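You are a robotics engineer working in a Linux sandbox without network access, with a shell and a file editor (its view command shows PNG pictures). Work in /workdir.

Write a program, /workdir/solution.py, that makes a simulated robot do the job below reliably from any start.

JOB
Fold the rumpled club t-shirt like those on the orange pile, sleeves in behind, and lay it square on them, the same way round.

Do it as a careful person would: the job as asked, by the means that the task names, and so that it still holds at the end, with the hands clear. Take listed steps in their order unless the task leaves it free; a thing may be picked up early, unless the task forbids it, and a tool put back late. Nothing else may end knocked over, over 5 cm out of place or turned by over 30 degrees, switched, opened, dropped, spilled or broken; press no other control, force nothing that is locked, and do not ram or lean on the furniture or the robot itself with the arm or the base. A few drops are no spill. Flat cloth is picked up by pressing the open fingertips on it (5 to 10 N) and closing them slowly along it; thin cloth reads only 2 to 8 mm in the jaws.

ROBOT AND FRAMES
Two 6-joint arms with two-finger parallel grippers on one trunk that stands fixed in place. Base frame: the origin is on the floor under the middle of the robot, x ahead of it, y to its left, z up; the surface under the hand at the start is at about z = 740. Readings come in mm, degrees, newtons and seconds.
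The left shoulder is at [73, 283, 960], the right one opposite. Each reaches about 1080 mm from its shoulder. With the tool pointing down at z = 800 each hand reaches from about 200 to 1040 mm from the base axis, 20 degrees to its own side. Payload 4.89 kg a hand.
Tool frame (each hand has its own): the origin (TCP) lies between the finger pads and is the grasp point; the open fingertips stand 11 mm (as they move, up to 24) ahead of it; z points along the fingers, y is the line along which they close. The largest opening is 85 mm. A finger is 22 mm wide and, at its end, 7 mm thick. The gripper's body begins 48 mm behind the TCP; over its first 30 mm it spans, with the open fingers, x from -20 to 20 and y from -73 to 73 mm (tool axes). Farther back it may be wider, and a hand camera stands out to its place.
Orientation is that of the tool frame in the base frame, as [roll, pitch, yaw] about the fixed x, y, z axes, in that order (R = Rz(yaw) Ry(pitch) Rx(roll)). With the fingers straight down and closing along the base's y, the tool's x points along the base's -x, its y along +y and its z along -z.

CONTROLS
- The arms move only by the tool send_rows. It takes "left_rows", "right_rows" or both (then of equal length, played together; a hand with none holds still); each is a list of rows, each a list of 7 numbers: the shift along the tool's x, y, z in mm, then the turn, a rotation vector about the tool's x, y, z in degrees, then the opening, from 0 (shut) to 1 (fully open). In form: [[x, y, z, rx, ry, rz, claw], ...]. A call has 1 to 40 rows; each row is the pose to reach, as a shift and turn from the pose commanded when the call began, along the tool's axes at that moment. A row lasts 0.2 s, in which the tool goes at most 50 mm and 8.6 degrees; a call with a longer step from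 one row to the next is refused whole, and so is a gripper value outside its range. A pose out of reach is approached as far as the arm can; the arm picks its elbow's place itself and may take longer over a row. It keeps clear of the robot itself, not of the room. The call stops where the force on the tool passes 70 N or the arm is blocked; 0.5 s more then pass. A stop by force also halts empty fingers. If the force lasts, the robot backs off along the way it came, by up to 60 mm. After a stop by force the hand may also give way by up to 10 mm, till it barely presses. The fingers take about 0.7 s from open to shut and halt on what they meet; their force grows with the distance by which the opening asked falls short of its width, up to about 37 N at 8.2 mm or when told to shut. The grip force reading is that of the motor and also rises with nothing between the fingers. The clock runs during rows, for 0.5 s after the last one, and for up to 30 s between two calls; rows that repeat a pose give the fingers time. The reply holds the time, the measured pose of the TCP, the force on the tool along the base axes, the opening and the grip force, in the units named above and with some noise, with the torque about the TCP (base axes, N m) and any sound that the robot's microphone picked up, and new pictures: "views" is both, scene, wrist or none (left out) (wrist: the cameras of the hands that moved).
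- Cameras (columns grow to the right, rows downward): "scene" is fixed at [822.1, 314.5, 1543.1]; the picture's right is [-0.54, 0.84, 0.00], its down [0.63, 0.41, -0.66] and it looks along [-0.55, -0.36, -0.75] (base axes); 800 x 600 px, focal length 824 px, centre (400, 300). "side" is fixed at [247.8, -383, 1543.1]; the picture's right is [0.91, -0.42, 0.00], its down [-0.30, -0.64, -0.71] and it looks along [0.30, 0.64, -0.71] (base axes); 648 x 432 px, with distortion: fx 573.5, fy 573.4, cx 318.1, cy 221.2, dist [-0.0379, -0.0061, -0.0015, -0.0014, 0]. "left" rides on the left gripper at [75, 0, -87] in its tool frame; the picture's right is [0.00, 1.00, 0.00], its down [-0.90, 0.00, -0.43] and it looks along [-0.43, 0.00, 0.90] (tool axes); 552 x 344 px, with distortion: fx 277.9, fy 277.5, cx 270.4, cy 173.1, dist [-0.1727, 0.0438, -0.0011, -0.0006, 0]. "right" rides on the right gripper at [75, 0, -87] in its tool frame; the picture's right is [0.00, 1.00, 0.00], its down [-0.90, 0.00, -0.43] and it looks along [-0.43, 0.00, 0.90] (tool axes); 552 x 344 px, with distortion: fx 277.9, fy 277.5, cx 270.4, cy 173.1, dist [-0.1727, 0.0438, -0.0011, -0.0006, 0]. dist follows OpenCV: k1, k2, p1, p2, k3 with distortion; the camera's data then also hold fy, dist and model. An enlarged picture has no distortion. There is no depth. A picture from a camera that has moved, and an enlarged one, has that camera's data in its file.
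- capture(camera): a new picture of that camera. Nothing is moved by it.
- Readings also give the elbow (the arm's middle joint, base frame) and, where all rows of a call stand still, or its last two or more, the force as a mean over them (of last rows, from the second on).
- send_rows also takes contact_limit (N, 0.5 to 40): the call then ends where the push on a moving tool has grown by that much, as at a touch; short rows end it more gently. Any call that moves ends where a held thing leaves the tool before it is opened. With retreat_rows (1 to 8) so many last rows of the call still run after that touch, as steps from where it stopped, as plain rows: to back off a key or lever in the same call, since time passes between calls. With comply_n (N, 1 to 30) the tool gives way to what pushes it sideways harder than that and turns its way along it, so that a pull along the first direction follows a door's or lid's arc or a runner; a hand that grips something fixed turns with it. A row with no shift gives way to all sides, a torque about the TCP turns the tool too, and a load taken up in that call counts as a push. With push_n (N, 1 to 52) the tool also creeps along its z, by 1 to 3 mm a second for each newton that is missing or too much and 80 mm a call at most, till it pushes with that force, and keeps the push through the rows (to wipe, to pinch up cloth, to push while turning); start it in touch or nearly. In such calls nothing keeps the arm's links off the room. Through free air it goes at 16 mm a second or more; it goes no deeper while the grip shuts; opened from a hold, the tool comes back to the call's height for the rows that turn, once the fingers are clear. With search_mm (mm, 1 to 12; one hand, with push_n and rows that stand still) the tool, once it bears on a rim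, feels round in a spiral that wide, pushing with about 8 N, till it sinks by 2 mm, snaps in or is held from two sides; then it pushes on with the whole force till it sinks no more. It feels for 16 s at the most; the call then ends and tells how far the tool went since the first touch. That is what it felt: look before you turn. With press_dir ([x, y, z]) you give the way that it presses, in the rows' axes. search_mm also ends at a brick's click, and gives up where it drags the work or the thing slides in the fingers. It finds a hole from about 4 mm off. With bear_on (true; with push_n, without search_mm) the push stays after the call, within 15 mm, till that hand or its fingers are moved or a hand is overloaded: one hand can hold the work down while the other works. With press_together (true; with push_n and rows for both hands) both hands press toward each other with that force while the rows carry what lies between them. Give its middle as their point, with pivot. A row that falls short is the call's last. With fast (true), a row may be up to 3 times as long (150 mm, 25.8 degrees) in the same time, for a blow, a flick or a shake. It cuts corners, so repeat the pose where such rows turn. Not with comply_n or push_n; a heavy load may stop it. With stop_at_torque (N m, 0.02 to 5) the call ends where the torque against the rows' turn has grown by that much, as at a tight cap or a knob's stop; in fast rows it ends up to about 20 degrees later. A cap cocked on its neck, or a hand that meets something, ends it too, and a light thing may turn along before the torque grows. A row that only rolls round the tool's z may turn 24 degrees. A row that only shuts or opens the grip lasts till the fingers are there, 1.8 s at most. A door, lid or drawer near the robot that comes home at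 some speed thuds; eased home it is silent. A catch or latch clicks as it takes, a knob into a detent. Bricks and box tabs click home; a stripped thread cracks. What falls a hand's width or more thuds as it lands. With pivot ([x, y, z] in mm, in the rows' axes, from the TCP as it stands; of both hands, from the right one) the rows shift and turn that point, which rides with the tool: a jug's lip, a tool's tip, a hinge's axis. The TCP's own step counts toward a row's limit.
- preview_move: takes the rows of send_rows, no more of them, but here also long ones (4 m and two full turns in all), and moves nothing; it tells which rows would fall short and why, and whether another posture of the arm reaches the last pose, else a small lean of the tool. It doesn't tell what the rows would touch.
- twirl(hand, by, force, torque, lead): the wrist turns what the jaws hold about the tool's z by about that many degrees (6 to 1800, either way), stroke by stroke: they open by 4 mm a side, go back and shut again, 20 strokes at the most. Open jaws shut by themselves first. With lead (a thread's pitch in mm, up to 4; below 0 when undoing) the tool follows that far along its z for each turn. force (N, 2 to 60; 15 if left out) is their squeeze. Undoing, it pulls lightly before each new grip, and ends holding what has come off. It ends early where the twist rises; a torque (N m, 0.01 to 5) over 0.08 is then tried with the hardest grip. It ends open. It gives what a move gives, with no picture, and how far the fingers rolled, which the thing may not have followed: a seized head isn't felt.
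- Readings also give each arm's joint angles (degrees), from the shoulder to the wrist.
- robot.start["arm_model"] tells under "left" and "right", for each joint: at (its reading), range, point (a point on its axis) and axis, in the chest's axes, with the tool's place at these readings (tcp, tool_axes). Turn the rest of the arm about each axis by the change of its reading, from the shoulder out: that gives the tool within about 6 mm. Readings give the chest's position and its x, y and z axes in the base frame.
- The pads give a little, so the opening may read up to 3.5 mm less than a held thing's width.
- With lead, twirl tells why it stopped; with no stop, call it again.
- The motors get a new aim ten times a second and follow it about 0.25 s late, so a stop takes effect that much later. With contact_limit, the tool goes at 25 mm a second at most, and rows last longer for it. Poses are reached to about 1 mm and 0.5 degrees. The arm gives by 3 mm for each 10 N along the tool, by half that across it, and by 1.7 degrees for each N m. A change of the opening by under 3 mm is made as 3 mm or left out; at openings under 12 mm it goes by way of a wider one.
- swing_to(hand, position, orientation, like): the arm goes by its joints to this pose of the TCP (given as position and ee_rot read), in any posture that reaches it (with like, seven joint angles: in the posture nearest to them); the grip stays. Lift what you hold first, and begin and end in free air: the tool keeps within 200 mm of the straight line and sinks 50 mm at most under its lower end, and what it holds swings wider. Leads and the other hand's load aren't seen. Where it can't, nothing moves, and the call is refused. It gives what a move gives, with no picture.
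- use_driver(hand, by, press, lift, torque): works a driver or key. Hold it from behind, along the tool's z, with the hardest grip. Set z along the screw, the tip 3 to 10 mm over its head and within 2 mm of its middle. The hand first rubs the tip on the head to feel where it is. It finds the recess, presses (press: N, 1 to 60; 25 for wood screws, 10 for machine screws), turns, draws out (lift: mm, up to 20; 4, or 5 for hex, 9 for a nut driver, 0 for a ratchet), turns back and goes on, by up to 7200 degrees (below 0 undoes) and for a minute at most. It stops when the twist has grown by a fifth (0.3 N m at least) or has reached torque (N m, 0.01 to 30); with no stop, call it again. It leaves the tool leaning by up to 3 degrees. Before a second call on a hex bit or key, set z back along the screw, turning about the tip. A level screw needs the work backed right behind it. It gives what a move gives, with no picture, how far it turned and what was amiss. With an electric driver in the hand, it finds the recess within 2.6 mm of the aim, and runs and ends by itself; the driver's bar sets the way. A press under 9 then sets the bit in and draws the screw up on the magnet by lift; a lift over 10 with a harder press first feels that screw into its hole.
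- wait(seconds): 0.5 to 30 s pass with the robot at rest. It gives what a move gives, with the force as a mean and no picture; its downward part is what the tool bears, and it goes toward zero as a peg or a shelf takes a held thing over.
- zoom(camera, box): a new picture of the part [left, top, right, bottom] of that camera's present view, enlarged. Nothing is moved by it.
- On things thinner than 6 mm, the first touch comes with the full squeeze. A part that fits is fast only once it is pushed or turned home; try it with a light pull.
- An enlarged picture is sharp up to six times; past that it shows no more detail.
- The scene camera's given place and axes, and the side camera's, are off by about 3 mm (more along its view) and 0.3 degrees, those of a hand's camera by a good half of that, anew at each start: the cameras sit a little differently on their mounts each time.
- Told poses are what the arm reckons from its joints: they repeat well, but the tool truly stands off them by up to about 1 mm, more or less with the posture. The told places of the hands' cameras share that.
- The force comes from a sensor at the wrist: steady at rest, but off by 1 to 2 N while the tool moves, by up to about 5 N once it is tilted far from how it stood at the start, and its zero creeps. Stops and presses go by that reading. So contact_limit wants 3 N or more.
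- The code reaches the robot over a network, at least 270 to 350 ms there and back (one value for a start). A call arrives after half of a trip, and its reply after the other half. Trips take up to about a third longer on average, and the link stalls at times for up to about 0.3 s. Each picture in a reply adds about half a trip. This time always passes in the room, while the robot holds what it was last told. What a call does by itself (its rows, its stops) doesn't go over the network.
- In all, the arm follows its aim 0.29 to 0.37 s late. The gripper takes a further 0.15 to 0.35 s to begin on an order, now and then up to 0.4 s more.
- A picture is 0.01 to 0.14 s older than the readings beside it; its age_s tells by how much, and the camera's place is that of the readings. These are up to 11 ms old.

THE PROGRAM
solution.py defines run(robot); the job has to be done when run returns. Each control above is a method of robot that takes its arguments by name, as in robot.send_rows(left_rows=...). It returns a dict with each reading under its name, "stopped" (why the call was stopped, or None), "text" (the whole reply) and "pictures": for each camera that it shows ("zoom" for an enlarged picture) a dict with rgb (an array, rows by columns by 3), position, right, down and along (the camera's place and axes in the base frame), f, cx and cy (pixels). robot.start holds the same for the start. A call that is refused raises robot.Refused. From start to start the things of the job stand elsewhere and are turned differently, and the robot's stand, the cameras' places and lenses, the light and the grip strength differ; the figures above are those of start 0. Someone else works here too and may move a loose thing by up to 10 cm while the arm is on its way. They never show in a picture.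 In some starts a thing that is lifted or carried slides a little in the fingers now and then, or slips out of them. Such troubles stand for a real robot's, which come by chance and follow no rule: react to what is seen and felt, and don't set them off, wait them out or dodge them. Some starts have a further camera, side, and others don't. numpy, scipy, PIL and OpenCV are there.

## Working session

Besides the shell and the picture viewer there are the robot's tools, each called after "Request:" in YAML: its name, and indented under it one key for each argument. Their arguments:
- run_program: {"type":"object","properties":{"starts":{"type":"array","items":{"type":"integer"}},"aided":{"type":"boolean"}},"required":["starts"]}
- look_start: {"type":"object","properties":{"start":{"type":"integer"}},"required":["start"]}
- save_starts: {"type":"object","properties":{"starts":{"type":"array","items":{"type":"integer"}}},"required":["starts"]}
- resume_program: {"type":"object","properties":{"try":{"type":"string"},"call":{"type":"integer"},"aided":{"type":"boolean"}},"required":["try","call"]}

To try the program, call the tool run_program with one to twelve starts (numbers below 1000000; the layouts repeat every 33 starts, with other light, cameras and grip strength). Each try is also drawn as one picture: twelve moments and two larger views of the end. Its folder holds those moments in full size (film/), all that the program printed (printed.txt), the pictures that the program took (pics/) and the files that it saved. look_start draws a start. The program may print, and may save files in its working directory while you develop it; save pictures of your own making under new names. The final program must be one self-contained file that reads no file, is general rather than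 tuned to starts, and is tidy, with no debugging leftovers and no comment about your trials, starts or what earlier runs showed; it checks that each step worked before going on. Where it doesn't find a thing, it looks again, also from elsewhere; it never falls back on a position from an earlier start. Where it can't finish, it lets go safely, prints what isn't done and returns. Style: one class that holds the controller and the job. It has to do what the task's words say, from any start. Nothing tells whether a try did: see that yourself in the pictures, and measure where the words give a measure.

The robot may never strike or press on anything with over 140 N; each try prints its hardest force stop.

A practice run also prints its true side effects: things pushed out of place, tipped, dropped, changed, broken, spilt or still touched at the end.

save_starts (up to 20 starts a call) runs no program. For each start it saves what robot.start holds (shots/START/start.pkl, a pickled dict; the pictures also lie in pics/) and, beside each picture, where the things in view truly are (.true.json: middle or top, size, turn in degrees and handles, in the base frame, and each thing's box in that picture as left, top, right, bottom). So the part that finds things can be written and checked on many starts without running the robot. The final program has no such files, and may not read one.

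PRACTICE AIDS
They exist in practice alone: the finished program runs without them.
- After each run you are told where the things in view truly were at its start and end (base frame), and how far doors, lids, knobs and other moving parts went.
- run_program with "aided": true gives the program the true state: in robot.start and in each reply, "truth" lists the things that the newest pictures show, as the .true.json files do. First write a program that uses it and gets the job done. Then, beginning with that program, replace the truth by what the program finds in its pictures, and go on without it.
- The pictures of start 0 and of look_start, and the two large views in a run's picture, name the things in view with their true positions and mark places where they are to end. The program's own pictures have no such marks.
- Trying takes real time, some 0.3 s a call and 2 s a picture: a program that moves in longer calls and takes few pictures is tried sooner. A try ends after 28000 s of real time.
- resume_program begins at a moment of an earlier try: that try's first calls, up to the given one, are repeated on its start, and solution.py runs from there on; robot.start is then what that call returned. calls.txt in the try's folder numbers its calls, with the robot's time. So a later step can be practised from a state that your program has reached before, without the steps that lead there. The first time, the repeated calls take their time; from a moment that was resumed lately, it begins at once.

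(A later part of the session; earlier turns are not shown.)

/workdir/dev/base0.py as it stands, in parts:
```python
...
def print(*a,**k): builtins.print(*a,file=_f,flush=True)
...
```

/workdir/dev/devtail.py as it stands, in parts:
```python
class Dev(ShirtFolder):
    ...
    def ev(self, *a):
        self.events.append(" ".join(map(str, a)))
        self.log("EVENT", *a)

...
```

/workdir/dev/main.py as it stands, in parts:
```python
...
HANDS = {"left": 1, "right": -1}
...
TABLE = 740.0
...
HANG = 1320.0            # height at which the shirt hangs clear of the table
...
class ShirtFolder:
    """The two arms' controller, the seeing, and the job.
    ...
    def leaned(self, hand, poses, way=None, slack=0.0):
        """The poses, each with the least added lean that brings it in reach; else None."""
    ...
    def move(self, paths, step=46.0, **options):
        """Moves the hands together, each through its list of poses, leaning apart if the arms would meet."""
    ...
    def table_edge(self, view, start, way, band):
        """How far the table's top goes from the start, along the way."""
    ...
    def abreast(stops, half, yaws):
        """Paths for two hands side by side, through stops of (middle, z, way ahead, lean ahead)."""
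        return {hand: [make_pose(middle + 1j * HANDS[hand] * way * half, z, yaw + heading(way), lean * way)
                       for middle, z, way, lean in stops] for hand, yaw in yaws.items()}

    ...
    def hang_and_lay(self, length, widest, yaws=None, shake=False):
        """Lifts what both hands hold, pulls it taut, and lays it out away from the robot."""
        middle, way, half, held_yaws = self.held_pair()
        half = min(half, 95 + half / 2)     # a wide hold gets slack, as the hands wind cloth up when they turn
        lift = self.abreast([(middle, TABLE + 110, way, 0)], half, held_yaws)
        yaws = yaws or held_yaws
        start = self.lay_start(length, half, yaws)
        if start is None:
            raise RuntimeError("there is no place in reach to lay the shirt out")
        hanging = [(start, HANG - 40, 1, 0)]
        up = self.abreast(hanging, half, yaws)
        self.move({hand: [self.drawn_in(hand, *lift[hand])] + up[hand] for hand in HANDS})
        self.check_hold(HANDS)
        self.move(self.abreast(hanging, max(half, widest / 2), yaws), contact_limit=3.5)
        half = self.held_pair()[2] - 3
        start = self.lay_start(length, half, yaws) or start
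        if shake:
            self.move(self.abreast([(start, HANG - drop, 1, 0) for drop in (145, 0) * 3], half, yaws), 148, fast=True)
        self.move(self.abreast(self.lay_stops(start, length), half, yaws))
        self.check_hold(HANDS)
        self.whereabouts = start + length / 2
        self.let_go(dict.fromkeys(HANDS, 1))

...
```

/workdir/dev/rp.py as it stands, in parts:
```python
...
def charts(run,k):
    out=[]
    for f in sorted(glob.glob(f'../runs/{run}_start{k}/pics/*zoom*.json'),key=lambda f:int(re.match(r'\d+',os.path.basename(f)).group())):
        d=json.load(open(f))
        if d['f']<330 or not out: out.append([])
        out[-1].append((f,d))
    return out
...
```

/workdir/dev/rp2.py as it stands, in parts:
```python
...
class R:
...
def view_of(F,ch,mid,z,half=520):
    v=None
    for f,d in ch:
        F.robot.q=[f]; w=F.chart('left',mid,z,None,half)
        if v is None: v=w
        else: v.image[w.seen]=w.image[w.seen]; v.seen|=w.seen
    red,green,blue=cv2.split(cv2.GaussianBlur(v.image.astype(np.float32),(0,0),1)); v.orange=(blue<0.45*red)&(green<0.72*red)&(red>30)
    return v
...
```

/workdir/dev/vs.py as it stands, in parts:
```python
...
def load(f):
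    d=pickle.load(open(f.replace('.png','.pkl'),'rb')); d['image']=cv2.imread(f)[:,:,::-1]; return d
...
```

```bash
cd /workdir/dev; sed -n 800,1131p main.py
```

```text
        self.tries["hem"], self.frame = 0, None
        side, now = HANDS[self.lead], self.pose(hand)
        start = complex(self.place().real + 170, side * max(-150, (side * self.rim(self.pile).imag).max() + 120))
        self.move({hand: [self.drawn_in(hand, make_pose(point_of(now), max(now[2], TABLE + 480), now[3]))]})
        for first, last in ((0, 420), (100, 460), (200, 500), (0, 320), (0, 220), (0, 120)):
            path = {hand: [make_pose(start + 1j * side * first, TABLE + 480, now[3]),
                           make_pose(start + 1j * side * last, TABLE + 40, now[3])]}
            if self.can_follow(path):
                break
        self.move(path)
        self.whereabouts = start + 1j * side * (first + last) / 2
        self.let_go({hand: 1j * side})

    def lift_off(self):
        """Takes the shirt off the pile by its middle and lays it on the table again."""
        patch = self.see_pile(self.pile.middle, self.pile_top)
        middle = patch.outline.mean() if patch else self.pile.middle
        spot = middle + 15 * complex(*self.rng.uniform(-1, 1, 2))
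        self.pinch({self.aid: self.grip(spot + 25j * self.pile.axis, 1j * self.pile.axis, 50, 0j, self.pile_top + 40)})
        self.draw_out(self.aid)

    def hem_corners(self, shirt, run, turn_over):
        """Each hand's corner of the hem, with the ways along the hem and into the cloth."""
        line, corners = shirt.outline, {}
        for hand, end in zip(("left", "right") if turn_over else ("right", "left"), (1, -1)):
            corner, onward = line[run[::end][[0, 22]]]
            along = unit(onward - corner)
            corners[hand] = corner, along, 1j * end * along
        return corners

    def spread_by_hem(self, corners):
        """Takes the hem's corners and lays the shirt out; False if the hands cannot."""
        grips = {hand: self.corner_grip(hand, *corner) for hand, corner in corners.items()}
        if not (unit(grips["left"].spot - grips["right"].spot).imag > -0.4 and self.can_pinch(grips)
                and self.lay_start(LENGTH - 20, HEM / 2 - 15, {"left": -90, "right": 90})):
            return False
        self.tries["hem"] += 1
        self.pinch(grips)
        self.hang_and_lay(LENGTH - 20, HEM, shake=self.tries["hem"] > 2)
        return True

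    def corner_grip(self, hand, corner, along, inward):
        """A grip on a corner of the hem, swept from whichever side the hand can take it."""
        options = [self.grip(corner + 17 * along + 22 * inward, inward),
                   self.grip(corner + 22 * (along + inward), unit(along + inward)),
                   self.grip(corner + 22 * along + 17 * inward, along)]
        return next((grip for grip in options if self.stance(hand, grip) is not None), options[0])

    def drag(self, shirt, way, distance):
        """Pulls the shirt along the table by the middle of its leading edge."""
        middle = point_of(np.argwhere(shirt.mask).mean(axis=0)) + shirt.view.corner
        ahead = self.edge(1j * (shirt.outline - middle) / way, 0)[0]
        self.pinch({self.lead: self.grip(middle + way * (ahead - 24), -way, 42)})
        self.move({self.lead: [self.shifted(self.lead, 10 * way, 10), self.shifted(self.lead, distance * way, 10)]}, 25)
        self.whereabouts += distance * way
        self.let_go({self.lead: way})

    # --------------------------------------------------------------- folding

    @staticmethod
    def flip(start, goal, lean, end_z, flatness=0.8, count=9):
        """Poses that turn the held cloth over like a page, onto the goal."""
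        end = make_pose(goal, end_z, start[3], lean)
        angles = np.linspace(0, np.pi, count + 1)[1:]
        poses = start + np.outer((1 - np.cos(angles)) / 2, end - start)
        poses[:, 2] += flatness * abs(goal - point_of(start)) / 2 * np.sin(angles)
        poses[:, 4:6] = np.linspace(start[4:6], end[4:6], count + 1)[1:]
        poses[:, 6] = 0
        return list(poses)

    def flap(self, shirt):
        """Grips on the hem and the sleeve of a side that still lies beyond its fold."""
        frame = self.frame
        local = (shirt.outline - frame.origin) / frame.axis
        sides = sorted((1, -1), key=lambda s: (1j * s * frame.axis).imag * HANDS[self.lead])
        for side, shoulder_taper in zip(sides, SHOULDER_TAPERS):
            parts = ((np.arange(28, 70, 5.0), 0, self.pile.width / 2 - HEM_TAPER, 16),
                     (np.arange(345, 400, 5.0), 370, self.pile.width / 2 - shoulder_taper, 0))
            grips = []
            for stations, liked, fold, further in parts:
                out, opposite = (self.edge(points, stations) for points in (local, local.conj())[::side])
                if side == sides[1]:        # make up for where the first fold came to lie
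                    fold += np.clip(0.7 * (fold - np.median(opposite)), -8, 8)
                best = (out - 0.3 * abs(stations - liked)).argmax()
                for aside in np.arange(out[best] - 20, fold + 14, -8):
                    grip = self.grip(frame.origin + frame.axis * complex(stations[best], side * aside),
                                     -1j * side * frame.axis, 36)
                    grip.goal = grip.spot + 2 * (aside - fold) * grip.sweep
                    grip.goal_alone = grip.goal + further * grip.sweep      # a fold made by one hand runs askew
                    if self.stance(self.lead, grip) is not None:
                        grips.append(grip)
                        break
            if grips:
                return grips
        return []

    def fold_flap(self, flap):
        """Folds a side, with its sleeve, onto the shirt's back; only its first part if two hands cannot."""
        if not flap:
            raise RuntimeError("the shirt's side is out of reach")
        self.tries["flap"] += 1
        grips = dict(zip((self.lead, self.aid), flap))

        def flips(starts, leans):
            return {hand: self.flip(starts[hand], grip.goal, lean * grip.sweep, TABLE + 11)
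                    for (hand, grip), lean in zip(grips.items(), leans)}

        def works(leans):
            return self.can_follow({hand: self.descents(stances)[hand] + path
                                    for hand, path in flips(stances, leans).items()})

        stances = len(grips) == 2 and self.stances(grips)
        leans = stances and next(filter(works, ((30, 30), (10, 30), (30, 10), (10, 10))), None)
        if not leans:
            grips, leans = {self.lead: flap[0]}, (30,)
            flap[0].goal = flap[0].goal_alone
        self.pinch(grips)
        self.move(flips({hand: self.pose(hand) for hand in grips}, leans))
        self.let_go(dict.fromkeys(grips, flap[0].sweep), 26)

    def lies_in_frame(self, shirt):
        """Whether the middle of the shirt still lies where it was spread, back up."""
        frame = self.frame
        middle = np.arange(20, LENGTH - 50, 10.0)[:, None] + 1j * np.arange(-50, 51, 10.0)
        along = ((shirt.outline - frame.origin) / frame.axis).real
        return (shirt.logo is None and along.min() > -30 and along.max() < frame.length + 30
                and self.sample(shirt.view, shirt.mask, frame.origin + frame.axis * middle).mean() > 0.97)

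    def fold_in_half(self, shirt, strip):
        """Turns the collar's half of the strip over onto the hem's half."""
        local = (shirt.outline - strip.middle) / strip.axis
        hem, collar = -strip.length / 2, local.real.max()
        left, right = self.edge(local, collar - 55)[0], -self.edge(local.conj(), collar - 55)[0]
        half = np.clip((left - right) / 2 - 4, 68, 77)
        past_hem = 22 if self.tries["flap"] > 2 else 14     # sides folded by one hand lie slacker
        grips, goals = {}, {}
        for hand, side in HANDS.items():
            aside = side * np.sign(strip.axis.real) * half
            shoulder = (left + right) / 2 + aside
            spot = self.edge(1j * local, -shoulder)[0] - 33
            grips[hand] = self.grip(strip.middle + strip.axis * complex(spot, shoulder), -strip.axis, 50,
                                    3 * strip.axis + 0.35j * side * (77 - half))
            goals[hand] = strip.middle + strip.axis * complex(hem + collar - spot - past_hem, aside)
        for pull in np.arange(0, max(strip.middle.real - self.near_edge - 80, 1), 10) * strip.axis:
            drawn = pull - capped(pull / 2, 14)     # the strip stretches, so its hem follows less far
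            if self.reaches({hand: [make_pose(goal + drawn, TABLE + 60, 0)] for hand, goal in goals.items()}, 20):
                break
        self.pinch(grips)
        if pull:
            self.move({hand: [self.shifted(hand, shift, 14) for shift in (10 * strip.axis, pull)]
                       for hand in HANDS}, 25)
        self.move({hand: self.flip(self.pose(hand), goals[hand] + drawn, -10 * strip.axis, TABLE + 22, 0.6, 18)
                   for hand in HANDS})
        self.check_hold(HANDS)
        self.whereabouts = strip.middle + drawn - strip.axis * strip.length / 4
        self.let_go(dict.fromkeys(HANDS, -strip.axis))

    def take_by_crease(self, shirt, packet):
        """Pinches both ends of the crease through all layers; returns how far along the packet they are held."""
        local = (shirt.outline - packet.middle) / packet.axis
        stations = np.arange(20, 45, 5.0) - packet.length / 2
        left, right = self.edge(local, stations).min(), -self.edge(local.conj(), stations).min()
        asides = (left + right) / 2 + np.array([1, -1]) * max((left - right) / 2 - 20, 74)
        crease = -self.edge(-1j * local, asides)
        held = crease.max() + 31 + 5 * self.tries["bite"]
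        self.pinch({hand: self.grip(packet.middle + packet.axis * complex(held, aside), packet.axis,
                                    held - crease.min() + 21) for hand, aside in zip(HANDS, asides)})
        if min(map(self.thickness, HANDS)) < 3.3 and self.tries["bite"] < 2:
            self.tries["bite"] += 1
            raise RuntimeError("the crease is not held through all its layers")
        return held

    def swing_out(self, beyond):
        """Swings the hanging packet back and forth once, so that its end comes down this far beyond the hands."""
        sway = capped(-0.9 * beyond, 45)
        steps = (1, -10), (2, -20), (1, -20), (0, -20), (0, -55), (0, -100), (0.5, -120)
        self.play({hand: [self.shifted(hand, back * sway, rise) for back, rise in steps] for hand in HANDS})

    def stack(self, shirt, packet):
        """Takes the folded shirt by its crease and lays it on the pile."""
        held = self.take_by_crease(shirt, packet)
        self.tries["stack"] += 1
        middle, way, half, yaws = self.held_pair()
        pile, top, hang = self.pile, self.pile_top, packet.length
        off = (middle - packet.middle) / packet.axis
        ahead = pile.axis * way / packet.axis

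        def over_pile(along, height):
            return pile.middle + pile.axis * complex(along - 7, off.imag), top + height, ahead, -6

        for forward in range(140, -160, -20):
            peel = [(middle + 0.4 * forward * way, TABLE + 90, way, -6), (middle + forward * way, TABLE + 210, way, -6),
                    (middle + forward * way, top + hang + 30, way, -6)]
            if self.reaches(self.abreast(peel, half, yaws)):
                break
        for far in np.arange(hang / 2 + 18, 0, -5):
            if self.reaches(self.abreast([over_pile(far, hang + 30)], half, yaws), MOST_LEAN_ALOFT):
                break
        self.move(self.abreast(peel + 3 * [over_pile(far, hang + 30)], half, yaws), 35)
        self.check_hold(HANDS)
        lay = [over_pile(min(far, hang / 2 + 3), hang - 19), over_pile(held + 12, 30), over_pile(held - 6, 13)]
        if far < hang / 2 - 12:
            self.swing_out((hang / 2 + 3 - far) * pile.axis)
            del lay[0]
        self.move(self.abreast(lay, half, yaws), 25)
        self.let_go(dict.fromkeys(HANDS, -0.3 * pile.axis), 42)

    # --------------------------------------------------------------- the job

    def like_the_others(self, packet):
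        """Whether the folded shirt has about the width of those on the pile, and shows its print."""
        return (-20 - self.tries["toss"] < packet.width - self.pile.width < 20
                and packet.print_area > 0.6 * self.pile.print_area)

    def lies_square(self):
        """Whether the folded shirt lies on the pile, print up, edge to edge and the same way round."""
        pile, slack = self.pile, min(self.tries["stack"] - 1, 3)
        height = self.print_height(pile.middle, self.pile_top + 25)
        patch = self.see_pile(pile.middle, self.pile_top + 12)
        box = patch and self.as_packet(patch)
        if not box or height is None:
            return False
        local = (patch.outline - pile.middle) / pile.axis
        beyond = max(abs(local.real).max() - pile.length / 2, abs(local.imag).max() - pile.width / 2)
        larger = max(np.ptp(local.real) - pile.length, np.ptp(local.imag) - pile.width)
        return (8 < height - self.pile_top < 50 and beyond < 23 + slack and larger < 30 + slack
                and box.sticks_out < 13 + slack and abs(box.logo - pile.logo) < 28 + slack
                and (box.axis / pile.axis).real > 0.99)

    def spread(self, shirt):
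        """Takes the next step toward the shirt lying flat on its front, hem far; once it does, folds a side."""
        self.frame = None
        bodies = filter(None, (self.body(shirt, run) for run in self.straight_edges(shirt)))
        body = min(bodies, key=lambda found: found.flaw, default=None)
        stitched, face_up = self.stitched_edge(shirt), shirt.logo is not None
        flat = body and body.length > 0.8 * LENGTH and (body.flaw < 3 or np.isin(body.run, stitched).mean() > 0.5)
        hem_far, sideways = body and body.axis.real < -0.9, flat and abs(body.axis.imag) > 0.7
        to_edge = shirt.outline.real.min() - self.near_edge
        if to_edge < 12 and not sideways:
            overhang = max(0, LENGTH - body.length) if body else 60
            self.drag(shirt, -body.axis if hem_far else 1 + 0j, 36 - to_edge + overhang)
            return
        right_way = flat and hem_far and not face_up
        flaw = body.flaw if right_way and body.collar_out else np.inf
        hem = body.run if flat else stitched
        if flaw > 1 and hem is not None and self.tries["hem"] < (2 if right_way else 3):
            for turn_over in (face_up,) if flat else (face_up, not face_up):
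                if self.spread_by_hem(self.hem_corners(shirt, hem, turn_over)):
                    return
        if flaw < min(1.25 + 0.06 * self.tries["toss"], 1.8):
            self.frame = body
            self.tries.update(hem=0, flap=0, bite=0)
            self.fold_flap(self.flap(shirt))
        elif right_way:
            self.toss(shirt, -1)
        elif flat:
            self.toss(shirt, -1j * HANDS[self.lead], 410 if sideways else 470)
        else:
            self.toss(shirt)

    def advance(self):
        """Looks at the shirt and takes the next step; returns True when the job is done."""
        shirt = self.look()
        packet = shirt and self.frame and self.as_packet(shirt)
        if shirt is None and self.tries["stack"] and self.lies_square():
            return True
        if shirt is None and self.pile_bare:
            raise RuntimeError("the shirt is not in view")
        if shirt is None:
            self.lift_off()
        elif self.troubles > 2:
            self.toss(shirt)
        elif packet and self.like_the_others(packet):
            self.stack(shirt, packet)
            if self.lies_square():
                return True
            if self.reading["t"] > TIME_LIMIT - 400:
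                raise TimeoutError("it lies there, but not as neatly as the others")
            self.lift_off()
        elif self.frame and self.lies_in_frame(shirt):
            flap = self.flap(shirt)
            if flap and self.tries["flap"] < 7:
                self.fold_flap(flap)
            else:
                self.fold_in_half(shirt, self.fit_box(shirt.outline, self.frame.axis))
        else:
            self.spread(shirt)
        return False

    def put_down(self):
        """Lays what the hands still hold aloft back on the table."""
        holding = [hand for hand in HANDS if self.holds(hand) and self.pose(hand)[2] > TABLE + 80]
        if len(holding) == 1:
            other = next(hand for hand in HANDS if hand not in holding)
            self.play({other: [self.shifted(other, opening=40)] * 2})
            self.move({other: [self.drawn_in(other, self.shifted(other, 40j * HANDS[other], 60)), self.parked(other)]})
            self.draw_out(*holding)
        elif holding:
            _, _, half, yaws = self.held_pair()
            self.whereabouts = self.place() + 190
            self.move(self.abreast([(self.whereabouts - 100, TABLE + 480, 1, 0),
                                    (self.whereabouts + 100, TABLE + 40, 1, 0)], half, yaws))

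    def recover(self):
        """Frees the hands after a step went wrong, and takes them clear."""
        for step in (self.put_down, lambda: self.let_go(dict.fromkeys(HANDS, 0j), 45),
                     lambda: self.move({hand: [self.parked(hand)] for hand in HANDS})):
            with suppress(RuntimeError, self.robot.Refused):
                step()

    def work(self):
        try:
            self.survey()
            while self.reading["t"] < TIME_LIMIT:
                try:
                    if self.advance():
                        print("The shirt lies folded on the pile.")
                        return
                    self.troubles = 0
                except (RuntimeError, self.robot.Refused) as trouble:
                    print(f"Trying again: {trouble}.")
                    self.troubles += 1
                    self.recover()
                    if self.troubles > 8:
                        raise
            raise TimeoutError("time ran out")
        except (RuntimeError, TimeoutError, self.robot.Refused) as trouble:
            print(f"Not done: the shirt is not folded neatly on the pile ({trouble}).")


def run(robot):
    ShirtFolder(robot).work()
```

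View /workdir/runs/032_start65/film.png

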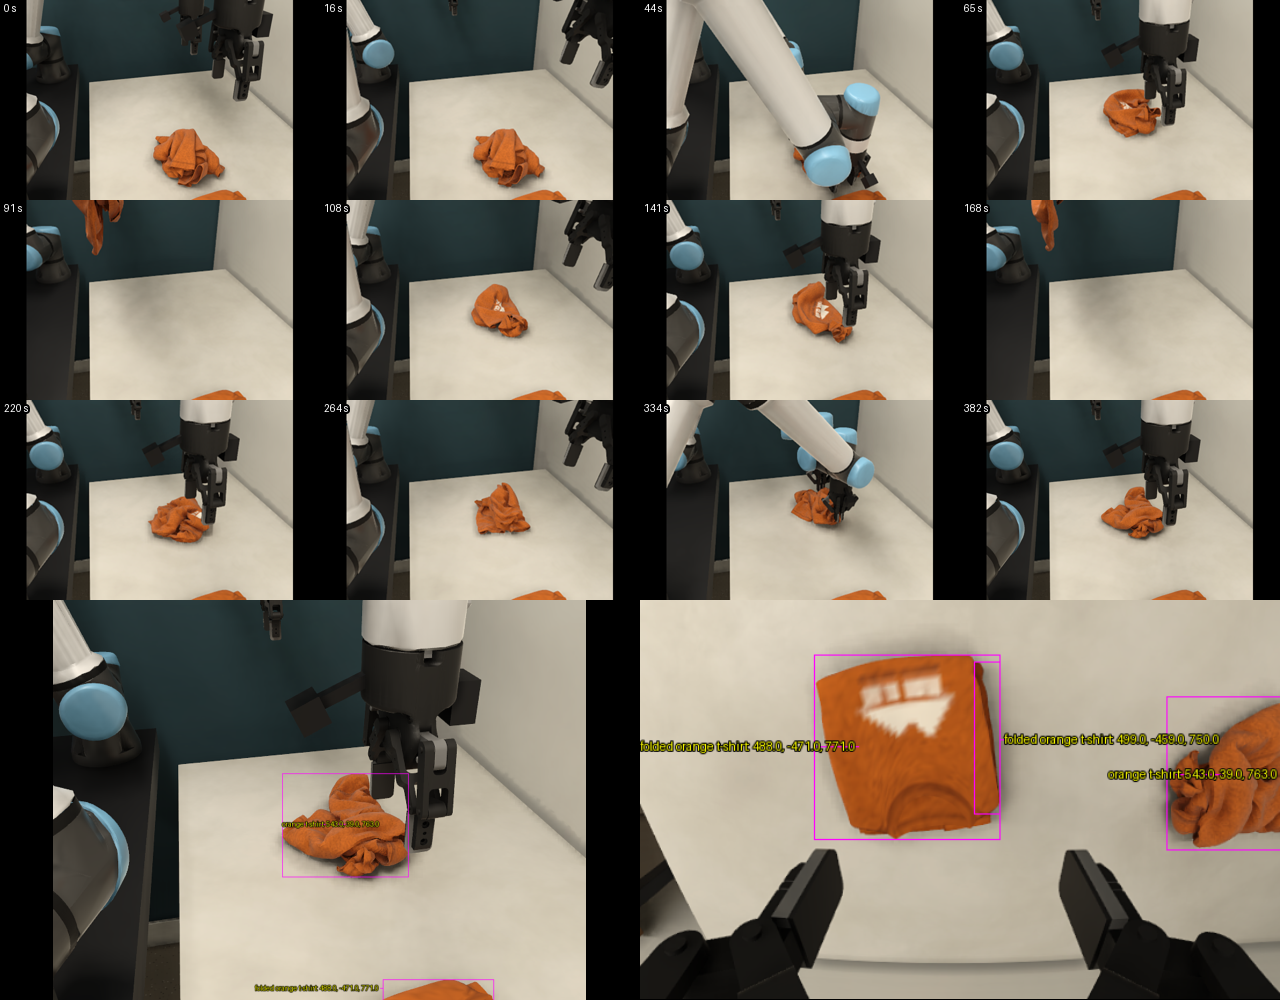

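```bash
cd /workdir/dev; head -75 ../runs/032_start65/calls.txt | awk '{printf "%s:%s:%s  ", $1,$2,$4} END{print ""}'; cat rp2.py; cat mock.py; cat x5.py; cat build.sh; cat devtail.py
```

```text
1:1.9:send_rows  2:2.3:preview_move  3:5.0:send_rows  4:5.4:zoom  5:6.0:zoom  6:6.8:preview_move  7:9.2:send_rows  8:9.5:zoom  9:10.0:zoom  10:10.5:zoom  11:11.0:zoom  12:11.5:zoom  13:12.0:preview_move  14:14.7:send_rows  15:15.0:zoom  16:15.5:zoom  17:16.0:zoom  18:16.5:zoom  19:17.0:zoom  20:17.5:zoom  21:18.0:zoom  22:18.6:zoom  23:19.0:zoom  24:19.5:zoom  25:20.0:preview_move  26:24.2:send_rows  27:24.6:zoom  28:25.2:preview_move  29:26.6:send_rows  30:27.0:zoom  31:27.6:preview_move  32:29.2:send_rows  33:29.6:zoom  34:30.2:zoom  35:30.7:zoom  36:31.1:zoom  37:31.6:zoom  38:32.1:zoom  39:32.7:zoom  40:33.2:zoom  41:33.9:preview_move  42:34.3:preview_move  43:38.8:send_rows  44:39.2:preview_move  45:39.5:preview_move  46:41.0:send_rows  47:44.4:send_rows  48:48.2:send_rows  49:48.5:preview_move  50:48.9:preview_move  51:53.0:send_rows  52:53.4:preview_move  53:57.2:send_rows  54:58.9:send_rows  55:59.2:preview_move  56:60.8:send_rows  57:61.2:preview_move  58:64.6:send_rows  59:64.9:preview_move  60:67.4:send_rows  61:67.7:zoom  62:68.2:zoom  63:68.7:zoom  64:69.2:zoom  65:69.7:zoom  66:70.3:zoom  67:70.8:zoom  68:71.4:zoom  69:71.9:preview_move  70:72.3:preview_move  71:72.6:preview_move  72:77.0:send_rows  73:77.3:preview_move  74:77.7:preview_move  75:79.0:send_rows  
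import sys
from rp import charts
from util import *
from main import *
P={20:(549,-280,-117,518,93),21:(658,-165,-85,640,163),22:(492,-428,-95,545,-90),23:(540,-308,-98,497,-5),24:(535,-96,-118,510,255),25:(602,-418,-99,606,-46),26:(654,-513,-98,628,-105),27:(516,-412,-96,519,-19),28:(445,-462,-109,532,-25),29:(590,-359,-107,553,19),30:(362,-372,-89,526,-86),31:(554,-277,-76,681,86)}
class R:
    def __init__(s,k): s.start=pickle.load(open(f'../shots/{k}/start.pkl','rb')); s.q=[]
    def zoom(s,**k): return {'pictures':{'zoom':load_pic(s.q.pop(0).replace('.json','.png'))}}
def view_of(F,ch,mid,z,half=520):
    v=None
    for f,d in ch:
        F.robot.q=[f]; w=F.chart('left',mid,z,None,half)
        if v is None: v=w
        else: v.image[w.seen]=w.image[w.seen]; v.seen|=w.seen
    red,green,blue=cv2.split(cv2.GaussianBlur(v.image.astype(np.float32),(0,0),1)); v.orange=(blue<0.45*red)&(green<0.72*red)&(red>30)
    return v
def centre(ch,z):
    cs=[]
    for f,d in ch[1:]:
        r=np.array(d['along'])+(276-d['cx'])/d['f']*np.array(d['right'])+(172-d['cy'])/d['f']*np.array(d['down']); e=np.array(d['position'])
        cs.append(e+r*(z-e[2])/r[2])
    return complex(*np.mean(cs,0)[:2])
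if __name__=='__main__':
  L=json.load(open('layouts.json'))
  for k,p in P.items():
    F=ShirtFolder(R(k)); chs=charts('020',k); heap=complex(*p[3:]); band=np.arange(-200,200,8.)
    v=view_of(F,chs[5],heap,TABLE,800); near=heap.real-F.table_edge(v,heap,-1,band); st=complex(near+230,heap.imag); left=st.imag+F.table_edge(v,st,1j,band)
    st=complex(near+420,heap.imag); far=st.real+F.table_edge(view_of(F,chs[6],st,TABLE,800),st,1,band)
    print(k,[len(c) for c in chs[:8]],round(near),round(left),round(far))
    L[str(k)]=dict(near=float(near),left=float(left),far=float(far),pile=p[:2],yaw=p[2],heap=p[3:])
  json.dump(L,open('layouts.json','w'))
import sys,traceback
from util import *
from main import *
import main,main_v2,os
LAY=json.load(open('layouts.json'))
NEAR={2:360,8:260,11:260,19:260,4:310,17:310,18:360,15:460}
FLAT=np.array([167j,287+177j,290+225j,392+268j,445+147j,487+56j,474,487-56j,445-147j,392-268j,290-225j,287-177j,-167j])
HEAP=np.array([445+110j,425+85j,430+20j,430-50j,470-108j,500-80j,560-85j,604-62j,590-20j,570+40j,520+85j,475+80j])-(500-5j)
class Mock:
    class Refused(Exception): pass
    def __init__(s,k):
        s.start=pickle.load(open(f'../shots/{k}/start.pkl','rb')); L=LAY[str(k)]; s.k=k
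        s.near=NEAR.get(k,210) if k<20 else L['near']; s.left=L['left']; s.pile=complex(*L['pile']); s.pa=turn(L['yaw']+90)
        s.poly=HEAP+complex(*L['heap']); s.logo=None; s.t=0; s.stitch=None
        s.p={h:np.array(s.start[h+'_position'],float) for h in HANDS}; s.R={h:Rotation.from_euler('xyz',s.start[h+'_ee_rot'],degrees=True) for h in HANDS}
        s.c={h:1. for h in HANDS}; s.nz=0; s.awake=0; s.maxlean=0; s.top=781; s.off=0; s.np=0; s.G=main_v2.ShirtFolder(s)
    def send_rows(s,contact_limit=None,push_n=None,fast=False,**rows):
        stopped=None; out={}
        for key,rs in rows.items():
            h=key[:-5]; rs=np.array(rs); assert len(rs)<=40
            if contact_limit==8: rs=rs[:4]; stopped='the push grew by as much as was asked'
            if contact_limit==3.5: rs=rs[:1]*[.3,.3,.3,0,0,0,1]; stopped='the push grew by as much as was asked'
            full=np.vstack([np.zeros(7),rs]); m=3 if fast else 1
            d=np.linalg.norm(np.diff(full[:,:3],axis=0),axis=1).max(); Q=Rotation.from_rotvec(full[:,3:6],degrees=True)
            a=np.degrees((Q[:-1].inv()*Q[1:]).magnitude()).max()
            assert d<=50*m and a<=8.6*m,(d,a)
            RR=s.R[h]*Q; PP=s.p[h]+s.R[h].apply(full[:,:3])
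            cam=(PP+RR.apply([95,0,-80]))[:,2].min()
            if cam<790: print('   camera low',h,round(cam),np.round(PP[-1]))
            s.maxlean=max(s.maxlean,np.degrees(np.arccos(-RR.apply([0,0,1])[:,2].min().clip(-1,1))),np.degrees(np.arccos(-RR.apply([0,0,1])[:,2].max().clip(-1,1))))
            s.p[h]=PP[-1]; s.R[h]=RR[-1]; s.c[h]=rs[-1,6]; n=len(rs)
        s.t+=n*.2+1
        if any(s.c[h]==0 or s.p[h][2]<880 for h in HANDS): s.awake+=n*.2+1
        for h in HANDS:
            out.update({h+'_position':s.p[h].tolist(),h+'_ee_rot':s.R[h].as_euler('xyz',degrees=True).tolist(),h+'_width':max(s.c[h]*85,5 if s.t>3 else 0),h+'_gripper_force':30,h+'_force':[0,0,0]})
        return dict(out,t=s.t,stopped=stopped)
    def preview_move(s,**rows):
        s.t+=.4; s.np+=1; n=len(next(iter(rows.values()))); P={}
        for h in HANDS:
            rs=np.array(rows.get(h+'_rows',np.zeros((n,7)))); assert len(rs)<=40
            assert np.linalg.norm(np.diff(np.vstack([np.zeros(7),rs])[:,:3],axis=0),axis=1).sum()<4000
            RR=s.R[h]*Rotation.from_rotvec(rs[:,3:6],degrees=True); PP=s.p[h]+s.R[h].apply(rs[:,:3]); up=RR.apply([0,0,-1])
            lean=turn(heading(up[:,0]+1j*up[:,1]))*np.degrees(np.arccos(up[:,2].clip(-1,1)))
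            P[h]=np.c_[PP-24*up,np.zeros(n),lean.real,lean.imag,np.zeros(n)]
        return {'text':'every row is in reach' if s.G.gaps(P).min()>30 else 'would fall short: other arm'}
    def zoom(s,camera,box):
        s.nz+=1; s.t+=.5
        R=s.R[camera]; eye=s.p[camera]+R.apply([75,0,-87]); ax=R.apply([[0,1,0],[-.903,0,-.43],[-.43,0,.903]])
        k=552/(box[2]-box[0]); f=270*k; cx=(270-box[0])*k; cy=(173-box[1])*k
        assert box[0]>=0 and box[1]>=0 and box[2]<=552 and box[3]<=344
        def px(pts,z):
            q=(np.c_[pts.real,pts.imag,np.full(len(pts),z)]-eye)@ax.T; q[:,2]=np.maximum(q[:,2],20)
            return np.round(np.c_[f*q[:,0]/q[:,2]+cx,f*q[:,1]/q[:,2]+cy]*16).astype(np.int32)
        im=np.full((347,552,3),(100,92,80),np.uint8); fill=lambda p,z,c:cv2.fillPoly(im,[px(p,z)],c,cv2.LINE_AA,4)
        sq=np.array([1+1j,-1+1j,-1-1j,1-1j]); rect=lambda a,b:sq.real*a+1j*sq.imag*b
        fill(complex(s.near+360,s.left-700)+rect(360,700),740,(180,176,170))
        if s.poly is not None: fill(s.poly,746,(170,78,25))
        if s.logo is not None: fill(s.logo+rect(36,36),750,(220,220,210))
        if s.stitch is not None: cv2.polylines(im,[px(s.stitch,746)],False,(130,55,20),3,cv2.LINE_AA,4)
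        fill(s.pile+s.pa*rect(115,102),781,(170,78,25)); fill(s.pile+s.off+s.pa*rect(115,102),s.top,(170,78,25)); fill(s.pile+s.off+s.pa*(rect(35,55)-60),s.top,(220,220,210))
        return {'pictures':{'zoom':dict(rgb=im,position=eye,right=ax[0],down=ax[1],along=ax[2],f=f,cx=cx,cy=cy)}}
class D(ShirtFolder):
    def ev(s,*a): s.events.append(' '.join(map(str,a)))
    def hang_and_lay(s,length,widest,yaws=None,**k):
        super().hang_and_lay(length,widest,yaws,**k); m=s.robot; e=s.whereabouts+length/2+20
        if yaws: m.poly=e-np.array([0+130j,180+190j,370+190j,380-140j,250-200j,0-130j]); m.logo=None; m.stitch=e-np.array([356+190j,366-140j]); s.ev('toss',round(e.real))
        else: m.poly=e-FLAT; m.stitch=None; s.ev('hem',round(e.real))
    def drag(s,shirt,way,distance):
        super().drag(shirt,way,distance); m=s.robot; m.poly=m.poly+way*distance; s.ev('drag',round(distance))
        if m.stitch is not None: m.stitch=m.stitch+way*distance
    def pinch(s,g): super().pinch(g); s.g=getattr(s,'g',[])+list(g.items())
    def fold_flap(s,flap):
        s.g=[]; super().fold_flap(flap); m=s.robot; l=(m.poly-s.frame.origin)/s.frame.axis
        for _,g in s.g:
            q=(g.spot-s.frame.origin)/s.frame.axis
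            sel=(np.sign(l.imag)==np.sign(q.imag))&((l.real>200)==(q.real>200)); l[sel]=l[sel].real+1j*l[sel].imag.clip(-98,98)
        m.poly=s.frame.origin+s.frame.axis*l; s.ev('flap',''.join(h[0] for h,_ in s.g),round(abs(s.g[-1][1].lean)))
    def fold_in_half(s,shirt,strip):
        super().fold_in_half(shirt,strip); m=s.robot; s.ev('half',round(s.whereabouts.real))
        m.poly=s.whereabouts+strip.axis*np.array([118+97j,-118+97j,-118-97j,118-97j]); m.logo=s.whereabouts+strip.axis*60
    def stack(s,*p,**k):
        super().stack(*p,**k); m=s.robot; m.poly=m.logo=None; s.ev('stack'); m.top=805; m.off=40j if os.environ.get('FAIL') and s.tries['stack']==1 else 0
    def draw_out(s,hand):
        super().draw_out(hand); m=s.robot; m.poly=HEAP+s.whereabouts; m.top=781; m.off=0; m.logo=m.stitch=None; s.ev('draw',hand[0],np.round(s.whereabouts))
    def recover(s):
        s.ev('TROUBLE',sys.exc_info()[1]); s.n=getattr(s,'n',0)+1
        if s.n>1: print(''.join(traceback.format_exc(limit=-2))); raise KeyboardInterrupt
        super().recover()
for k in map(int,sys.argv[1:]):
    m=Mock(k); d=D(m); d.events=[]
    try: d.work()
    except KeyboardInterrupt: pass
    print(k,'place',np.round(d.place()),'t',round(m.t),'previews',m.np,'lean',round(m.maxlean),d.events,flush=True)


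def run(robot):
    d = Dev(robot)
    d.survey()
    print(d.near_edge, d.side_wall, d.far_wall, d.shoulder, d.lead, d.pile_top, d.place())
    for h in HANDS:
        print(h, d.parked(h), d.leaned(h, d.parked(h)), d.leaned(h, d.parked(h), slack=10))
#!/bin/bash
cat main.py devtail.py $1 > ../solution.py


class Dev(ShirtFolder):
    def __init__(self, robot):
        super().__init__(robot)
        self.logf = open("log.txt", "w")
        self.n = 0
        self.truth = {}
        self.events = []
        outer = self

        class Wrap:
            Refused = robot.Refused
            start = robot.start

            def send_rows(s, **k):
                outer.calls += 1
                return robot.send_rows(**k)

            def wait(s, **k):
                outer.calls += 1
                outer.ev("WAIT")
                return robot.wait(**k)

            def preview_move(s, **k):
                outer.calls += 1
                r = robot.preview_move(**k)
                if "fall short" in r["text"]:
                    outer.log("   preview", r["text"].replace("\n", " ")[:260])
                return r

            def zoom(s, **k):
                outer.calls += 1
                r = robot.zoom(**k)
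                tr = r.get("truth")
                if tr:
                    things = tr["things"] if isinstance(tr, dict) else tr
                    outer.truth = things
                return r
        self.calls = 0
        self.robot = Wrap()
        self.tag = None

    def log(self, *a):
        print(f"[{self.calls} {self.reading['t']:.0f}]", *a, file=self.logf, flush=True)

    def ev(self, *a):
        self.events.append(" ".join(map(str, a)))
        self.log("EVENT", *a)

    def play(self, rows, **options):
        try:
            super().play(rows, **options)
        finally:
            r = self.reading
            self.log("  play", len(next(iter(rows.values()))), options or "", (r.get("stopped") or "")[:60],
                     *[f"| {h[0]} {np.round(self.pose(h)[:6]).astype(int).tolist()} w{r[h + '_width']:.1f} g{r[h + '_gripper_force']:.0f} F{np.round(r[h + '_force']).astype(int).tolist()}" for h in rows])

    def keep(self, view, tag, z=None):
        import pickle
        self.n += 1
        cv2.imwrite(f"v{self.n:02d}_{tag}.png", view.image[..., ::-1])
        pickle.dump(dict(corner=view.corner, eye=view.eye, seen=np.packbits(view.seen), shape=view.seen.shape, truth=self.truth, z=z,
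                         pile=self.pile, frame=self.frame, near=self.near_edge, top=self.pile_top), open(f"v{self.n:02d}_{tag}.pkl", "wb"))

    def chart(self, hand, middle, z, region=None, half=520):
        self.last_view = super().chart(hand, middle, z, region, half)
        if self.tag:
            self.keep(self.last_view, self.tag, z)
        return self.last_view

    def brief(self):
        return [{k: v for k, v in t.items() if k not in ("box", "corners", "size", "tilt")} for t in self.truth]

    def follow_pile(self):
        super().follow_pile()
        box = self.pile
        self.log("pile", self.pile_bare, np.round(box.middle, 1), round(heading(box.axis), 1), round(box.length), round(box.width), box.print_area, round(self.pile_top, 1),
                 [(t["centre"], t.get("yaw")) for t in self.truth if t["name"].startswith("folded")])

    def measure_pile(self, middle):
        self.tag = "pile"
        ok = super().measure_pile(middle)
        self.tag = None
        return ok

    def print_height(self, middle, z):
        h = super().print_height(middle, z)
        self.log("print height", h)
        return h

    def look(self):
        shirt = super().look()
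        self.keep(self.last_view, "shirt")
        self.log("LOOK", self.n, shirt and (int(shirt.area), shirt.whole, shirt.logo), [t for t in self.brief() if not t["name"].startswith("folded")])
        if shirt:
            bodies = [b for b in (self.body(shirt, run) for run in self.straight_edges(shirt)) if b]
            b = min(bodies, key=lambda b: b.flaw, default=None)
            p = self.as_packet(shirt)
            self.log("  body", b and (round(float(b.flaw), 2), round(b.length), round(heading(b.axis)), bool(b.collar_out)), "packet", p and (round(p.length), round(p.width), round(p.sticks_out)),
                     "edge", round(shirt.outline.real.min() - self.near_edge))
        return shirt

    def lies_square(self):
        self.tag = "end"
        r = super().lies_square()
        self.tag = None
        self.ev("square", bool(r))
        self.log("END", r, self.brief())
        return r

    def hang_and_lay(self, length, widest, yaws=None, shake=False):
        if yaws is None:
            self.ev("hem")
        super().hang_and_lay(length, widest, yaws, shake)

    def recover(self):
        import sys
        self.ev("TROUBLE", sys.exc_info()[1])
        super().recover()

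    def advance(self):
        if len(self.events) >= MOST_EVENTS or sum(e.startswith("TROUBLE") for e in self.events) > 4:
            self.look()
            raise KeyboardInterrupt
        return super().advance()


def traced(name):
    def method(self, *a, **k):
        self.ev(name + ({-1: "_near", -1j: "_side"}[a[1]] if name == "toss" and len(a) > 1 else ""))
        return getattr(ShirtFolder, name)(self, *a, **k)
    setattr(Dev, name, method)


for _name in ("toss", "drag", "fold_flap", "fold_in_half", "stack", "draw_out", "lift_off"):
    traced(_name)
MOST_EVENTS = 30
KEYS = {0:(529,328),1:(590,268),2:(548,456),3:(607,138),4:(630,282),5:(526,192),6:(530,309),7:(542,321),8:(535,166),9:(502,451),10:(455,387),11:(536,164),12:(578,276),13:(590,251),14:(532,386),15:(456,469),16:(659,319),17:(601,428),18:(495,548),19:(622,249)}
Runner = Dev


def run(robot):
    p = robot.start["left_position"]
    d = Runner(robot)
    d.k = min(KEYS, key=lambda k: abs(KEYS[k][0]-p[0]) + abs(KEYS[k][1]-p[1]))
    try:
        d.work()
    except KeyboardInterrupt:
        pass
    finally:
        print(d.k, " ".join(e.replace("spread_by_", "").replace("fold_", "") for e in d.events))
```

```bash
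cd /workdir/dev; cp main.py main_v9.py; cat > t20.py <<'EOF'
from rp2 import *
F=ShirtFolder(R(32)); chs=charts('032',65); print([len(c) for c in chs[:9]])
band=np.arange(-200,200,8.)
for heap in (complex(*json.load(open('layouts.json'))['32']['heap']),):
    v=view_of(F,chs[5],heap,TABLE,800); near=heap.real-F.table_edge(v,heap,-1,band); st=complex(near+230,heap.imag); left=st.imag+F.table_edge(v,st,1j,band)
    print(heap,near,left)
F.far_wall=930; F.pile_top=781
for wall in (left,455,450,449,445):
    F.side_wall=wall
    p=F.abreast([(300+60j,HANG-40,1,0)],290,{"left":-90,"right":90})
    print(round(wall),[F.leaned(h,p[h],slack=10) is not None for h in HANDS])
EOF
python3 t20.py
python3 - <<'EOF'
s=open('main.py').read()
old="""        self.move(self.abreast(hanging, max(half, widest / 2), yaws), contact_limit=3.5)
"""
new="""        pulls = (self.abreast(hanging, apart, yaws) for apart in np.linspace(max(half, widest / 2), half, 12))
        self.move(next(filter(self.rows_along, pulls), up), contact_limit=3.5)      # as wide as the wall allows
"""
assert old in s
open('main.py','w').write(s.replace(old,new))
EOF
sed -i 's/s.left=L\[.left.\];/s.left=float(os.environ.get("LEFT",L["left"]));/' mock.py
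(for L in 450 440 420; do LEFT=$L timeout 100 python3 mock.py 32 & done; timeout 100 python3 mock.py 24 & timeout 100 python3 mock.py 0 & wait)
```

```text
[1, 1, 5, 5, 5, 1, 1, 5, 1]
(498-201j) 207.0 447.0
447 [False, True]
455 [True, True]
450 [True, True]
449 [False, True]
445 [False, True]
The shirt lies folded on the pile.
32 place (300+60j) t 233 previews 62 lean 30 ['toss 730', 'hem 787', 'flap lr 3', 'flap lr 3', 'half 666', 'stack']
The shirt lies folded on the pile.
32 place (300+60j) t 235 previews 62 lean 30 ['toss 730', 'hem 787', 'flap lr 3', 'flap lr 3', 'half 666', 'stack']
The shirt lies folded on the pile.
0 place (300+134j) t 229 previews 62 lean 30 ['toss 730', 'hem 787', 'flap lr 3', 'flap lr 3', 'half 666', 'stack']
The shirt lies folded on the pile.
32 place (300+60j) t 235 previews 62 lean 30 ['toss 730', 'hem 787', 'flap lr 3', 'flap lr 3', 'half 666', 'stack']
   camera low left 781 [327. 421. 764.]
   camera low left 781 [352. 421. 764.]
   camera low left 781 [762. 407. 786.]
The shirt lies folded on the pile.
24 place (300+346j) t 286 previews 71 lean 33 ['toss 730', 'hem 787', 'flap l 3', 'flap l 3', 'flap l 3', 'flap l 3', 'half 666', 'stack']
```

```bash
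cd /workdir/dev; cp main.py main_v10.py; cat > x6.py <<EOF


import time
STOP_AT = $(date -u -d "16:02" +%s)


class Bounded(Dev):
    def play(self, rows, **options):
        if self.reading["t"] > 385 or time.time() > STOP_AT:
            self.ev("CUT", round(self.reading["t"]))
            raise KeyboardInterrupt
        super().play(rows, **options)


Runner = Bounded
EOF
./build.sh x6.py; tail -16 ../solution.py; python3 -m py_compile ../solution.py
```

```text
        print(d.k, " ".join(e.replace("spread_by_", "").replace("fold_", "") for e in d.events))


import time
STOP_AT = 1798387320


class Bounded(Dev):
    def play(self, rows, **options):
        if self.reading["t"] > 385 or time.time() > STOP_AT:
            self.ev("CUT", round(self.reading["t"]))
            raise KeyboardInterrupt
        super().play(rows, **options)


Runner = Bounded
```

Request:
run_program:
  starts: [65,98]
  aided: true

```text
start 65: the program ran to its end; ended at 262 s after 216 calls; force stops 0; side effects: none; picture: runs/033_start65/film.png
truly, at the start (base frame, mm): orange t-shirt middle [499.0, -201.0, 770.0], its own corners (two of the hem, then the upper outer ends) [[427.0, -164.0, 742.0], [481.0, -226.0, 745.0], [468.0, -282.0, 741.0], [464.0, -102.0, 741.0]], the middle of its top edge [589.0, -246.0, 749.0], 18% lying open; folded orange t-shirt middle [488.0, -471.0, 771.0], turned -81.0 degrees; folded orange t-shirt middle [499.0, -459.0, 750.0], turned -84.0 degrees
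truly, at the end (base frame, mm): orange t-shirt middle [488.0, -467.0, 795.0], its own corners (two of the hem, then the upper outer ends) [[603.0, -425.0, 784.0], [604.0, -496.0, 789.0], [482.0, -478.0, 792.0], [505.0, -501.0, 793.0]], the middle of its top edge [603.0, -446.0, 793.0], 26% lying open; folded orange t-shirt middle [487.0, -471.0, 771.0], turned -81.0 degrees; folded orange t-shirt middle [499.0, -459.0, 750.0], turned -84.0 degrees
The shirt lies folded on the pile.
3 toss hem flap flap in_half stack square True

start 98: the program ran to its end; ended at 386 s after 309 calls; force stops 0; side effects: none; picture: runs/033_start98/film.png
truly, at the start (base frame, mm): orange t-shirt middle [498.0, -201.0, 770.0], its own corners (two of the hem, then the upper outer ends) [[427.0, -164.0, 742.0], [481.0, -227.0, 745.0], [468.0, -282.0, 741.0], [464.0, -102.0, 741.0]], the middle of its top edge [589.0, -246.0, 749.0], 18% lying open; folded orange t-shirt middle [487.0, -471.0, 771.0], turned -81.0 degrees; folded orange t-shirt middle [499.0, -459.0, 750.0], turned -84.0 degrees
truly, at the end (base frame, mm): orange t-shirt middle [577.0, 100.0, 747.0], its own corners (two of the hem, then the upper outer ends) [[772.0, -113.0, 747.0], [449.0, -139.0, 742.0], [326.0, 179.0, 743.0], [710.0, 283.0, 752.0]], the middle of its top edge [498.0, 225.0, 752.0], 77% lying open
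3 toss hem flap flap in_half stack square False lift_off draw_out toss hem CUT 386
```

```bash
cd /workdir/dev; cp main.py ../solution.py; ls -d ../runs/033*; for k in 65 98; do echo == $k; grep -E "EVENT|body|END" ../runs/033_start$k/log.txt | cut -c1-170 | tail -40; done
```

```text
../runs/033_start65
../runs/033_start98
== 65
[40 28]   body None packet None edge 195
[40 28] EVENT toss
[77 79]   body None packet None edge 222
[87 98] EVENT hem
[111 118]   body (0.79, 487, -179, True) packet None edge 98
[111 118] EVENT fold_flap
[136 151]   body None packet None edge 98
[136 151] EVENT fold_flap
[161 184]   body None packet None edge 99
[161 184] EVENT fold_in_half
[183 215]   body None packet (233, 194, 3) edge 354
[183 215] EVENT stack
[216 257] EVENT square True
[216 257] END True [{'name': 'orange t-shirt', 'centre': [488.0, -467.0, 795.0], 'top_z': 821.0, 'own_corners': [[603.0, -425.0, 784.0], [604.0, -496.0, 789.0], [482.0, -
== 98
[40 27]   body None packet None edge 195
[40 27] EVENT toss
[77 79]   body None packet None edge 215
[87 98] EVENT hem
[111 119]   body (0.37, 488, -177, True) packet None edge 85
[111 119] EVENT fold_flap
[136 152]   body None packet None edge 86
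[136 152] EVENT fold_flap
[161 187]   body None packet None edge 87
[161 187] EVENT fold_in_half
[185 221]   body None packet (231, 198, 4) edge 344
[185 221] EVENT stack
[218 263] EVENT square False
[218 263] END False [{'name': 'orange t-shirt', 'centre': [488.0, -467.0, 793.0], 'top_z': 816.0, 'own_corners': [[575.0, -418.0, 805.0], [607.0, -487.0, 786.0], [517.0, 
[218 263] EVENT lift_off
[229 282] EVENT draw_out
[250 300]   body None packet None edge 119
[250 300] EVENT toss
[287 351]   body None packet None edge 277
[297 369] EVENT hem
[309 386] EVENT CUT 386
```

```bash
cd /workdir/dev; python3 rp.py 033 65,98 2 700 stacks 190; python3 t15.py 033; grep -E "print height|END|pile " ../runs/033_start98/log.txt | cut -c1-420; ls ../runs/033_start98 | tr '\n' ' '; echo; grep -n -i -B6 -A6 "stop\|70 N\|force" ../runs/032_start58975/calls.txt | head -40; cat ../runs/032_start58975/printed.txt; echo; cat ../runs/032_start88992/printed.txt; for k in 73381 91398 56854 86142 41032 69446 37977; do cat ../runs/032_start$k/printed.txt; done
```

```text
033  65 strip[193, 179, 172, 173, 169] pk[186, 194, 194, 194] 194x233 END w[185, 203, 210, 208] box244x212 so4
033  98 strip[193, 184, 181, 179, 176] pk[190, 198, 198, 198] 198x231 END w[186, 204, 212, 214] box252x216 so4
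[19 13] print height 766.9320709060273
[37 27] pile True (489.1-473.3j) 8.3 232 206 5067 766.9 [([487.0, -471.0, 771.0], -81.0), ([499.0, -459.0, 750.0], -84.0)]
[68 74] pile True (488.9-473.3j) 8.3 233 206 5304 766.9 [([487.0, -471.0, 771.0], -81.0), ([499.0, -459.0, 750.0], -84.0)]
[105 119] pile True (489.3-473.3j) 8.3 232 206 5751 766.9 [([487.0, -471.0, 771.0], -81.0), ([499.0, -459.0, 750.0], -84.0)]
[132 152] pile True (489.3-473.2j) 8.3 233 206 5103 766.9 [([487.0, -471.0, 771.0], -81.0), ([499.0, -459.0, 750.0], -84.0)]
[157 187] pile True (489.1-473.2j) 8.3 232 206 5248 766.9 [([487.0, -471.0, 771.0], -81.0), ([499.0, -459.0, 750.0], -84.0)]
[181 221] pile True (489.1-473j) 8.3 233 206 5289 766.9 [([487.0, -471.0, 771.0], -81.0), ([499.0, -459.0, 750.0], -84.0)]
[213 263] print height 803.4713814036824
[218 263] END False [{'name': 'orange t-shirt', 'centre': [488.0, -467.0, 793.0], 'top_z': 816.0, 'own_corners': [[575.0, -418.0, 805.0], [607.0, -487.0, 786.0], [517.0, -410.0, 795.0], [530.0, -507.0, 793.0]], 'lies_open': 0.26, 'neck': [600.0, -436.0, 790.0]}, {'name': 'folded orange t-shirt', 'centre': [520.0, -459.0, 771.0], 'yaw': -77.0, 'foot_top_z': [761.0, 781.0]}, {'name': 'folded orange t-shirt', 'centre': 
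[246 300] pile True (521-461.8j) 12.5 231 205 5363 766.9 [([520.0, -459.0, 771.0], -77.0), ([527.0, -448.0, 750.0], -80.0)]
[278 346] pile True (521.7-461.7j) 12.5 231 206 5379 766.9 [([520.0, -459.0, 771.0], -77.0), ([527.0, -448.0, 750.0], -80.0)]
calls.txt film film.png log.txt pics printed.txt solution.py v01_pile.pkl v01_pile.png v02_pile.pkl v02_pile.png v03_pile.pkl v03_pile.png v04_shirt.pkl v04_shirt.png v05_shirt.pkl v05_shirt.png v06_shirt.pkl v06_shirt.png v07_shirt.pkl v07_shirt.png v08_shirt.pkl v08_shirt.png v09_shirt.pkl v09_shirt.png v10_end.pkl v10_end.png v11_end.pkl v11_end.png v12_end.pkl v12_end.png v13_shirt.pkl v13_shirt.png v14_shirt.pkl v14_shirt.png 
Trying again: stopped in row 10 (right hand): the force on the tool passed its limit at 70 N (the readings are from after the stop); the commanded pose is now the measured one.
The shirt lies folded on the pile.

The shirt lies folded on the pile.
The shirt lies folded on the pile.
The shirt lies folded on the pile.
The shirt lies folded on the pile.
The shirt lies folded on the pile.
The shirt lies folded on the pile.
The shirt lies folded on the pile.
The shirt lies folded on the pile.
```

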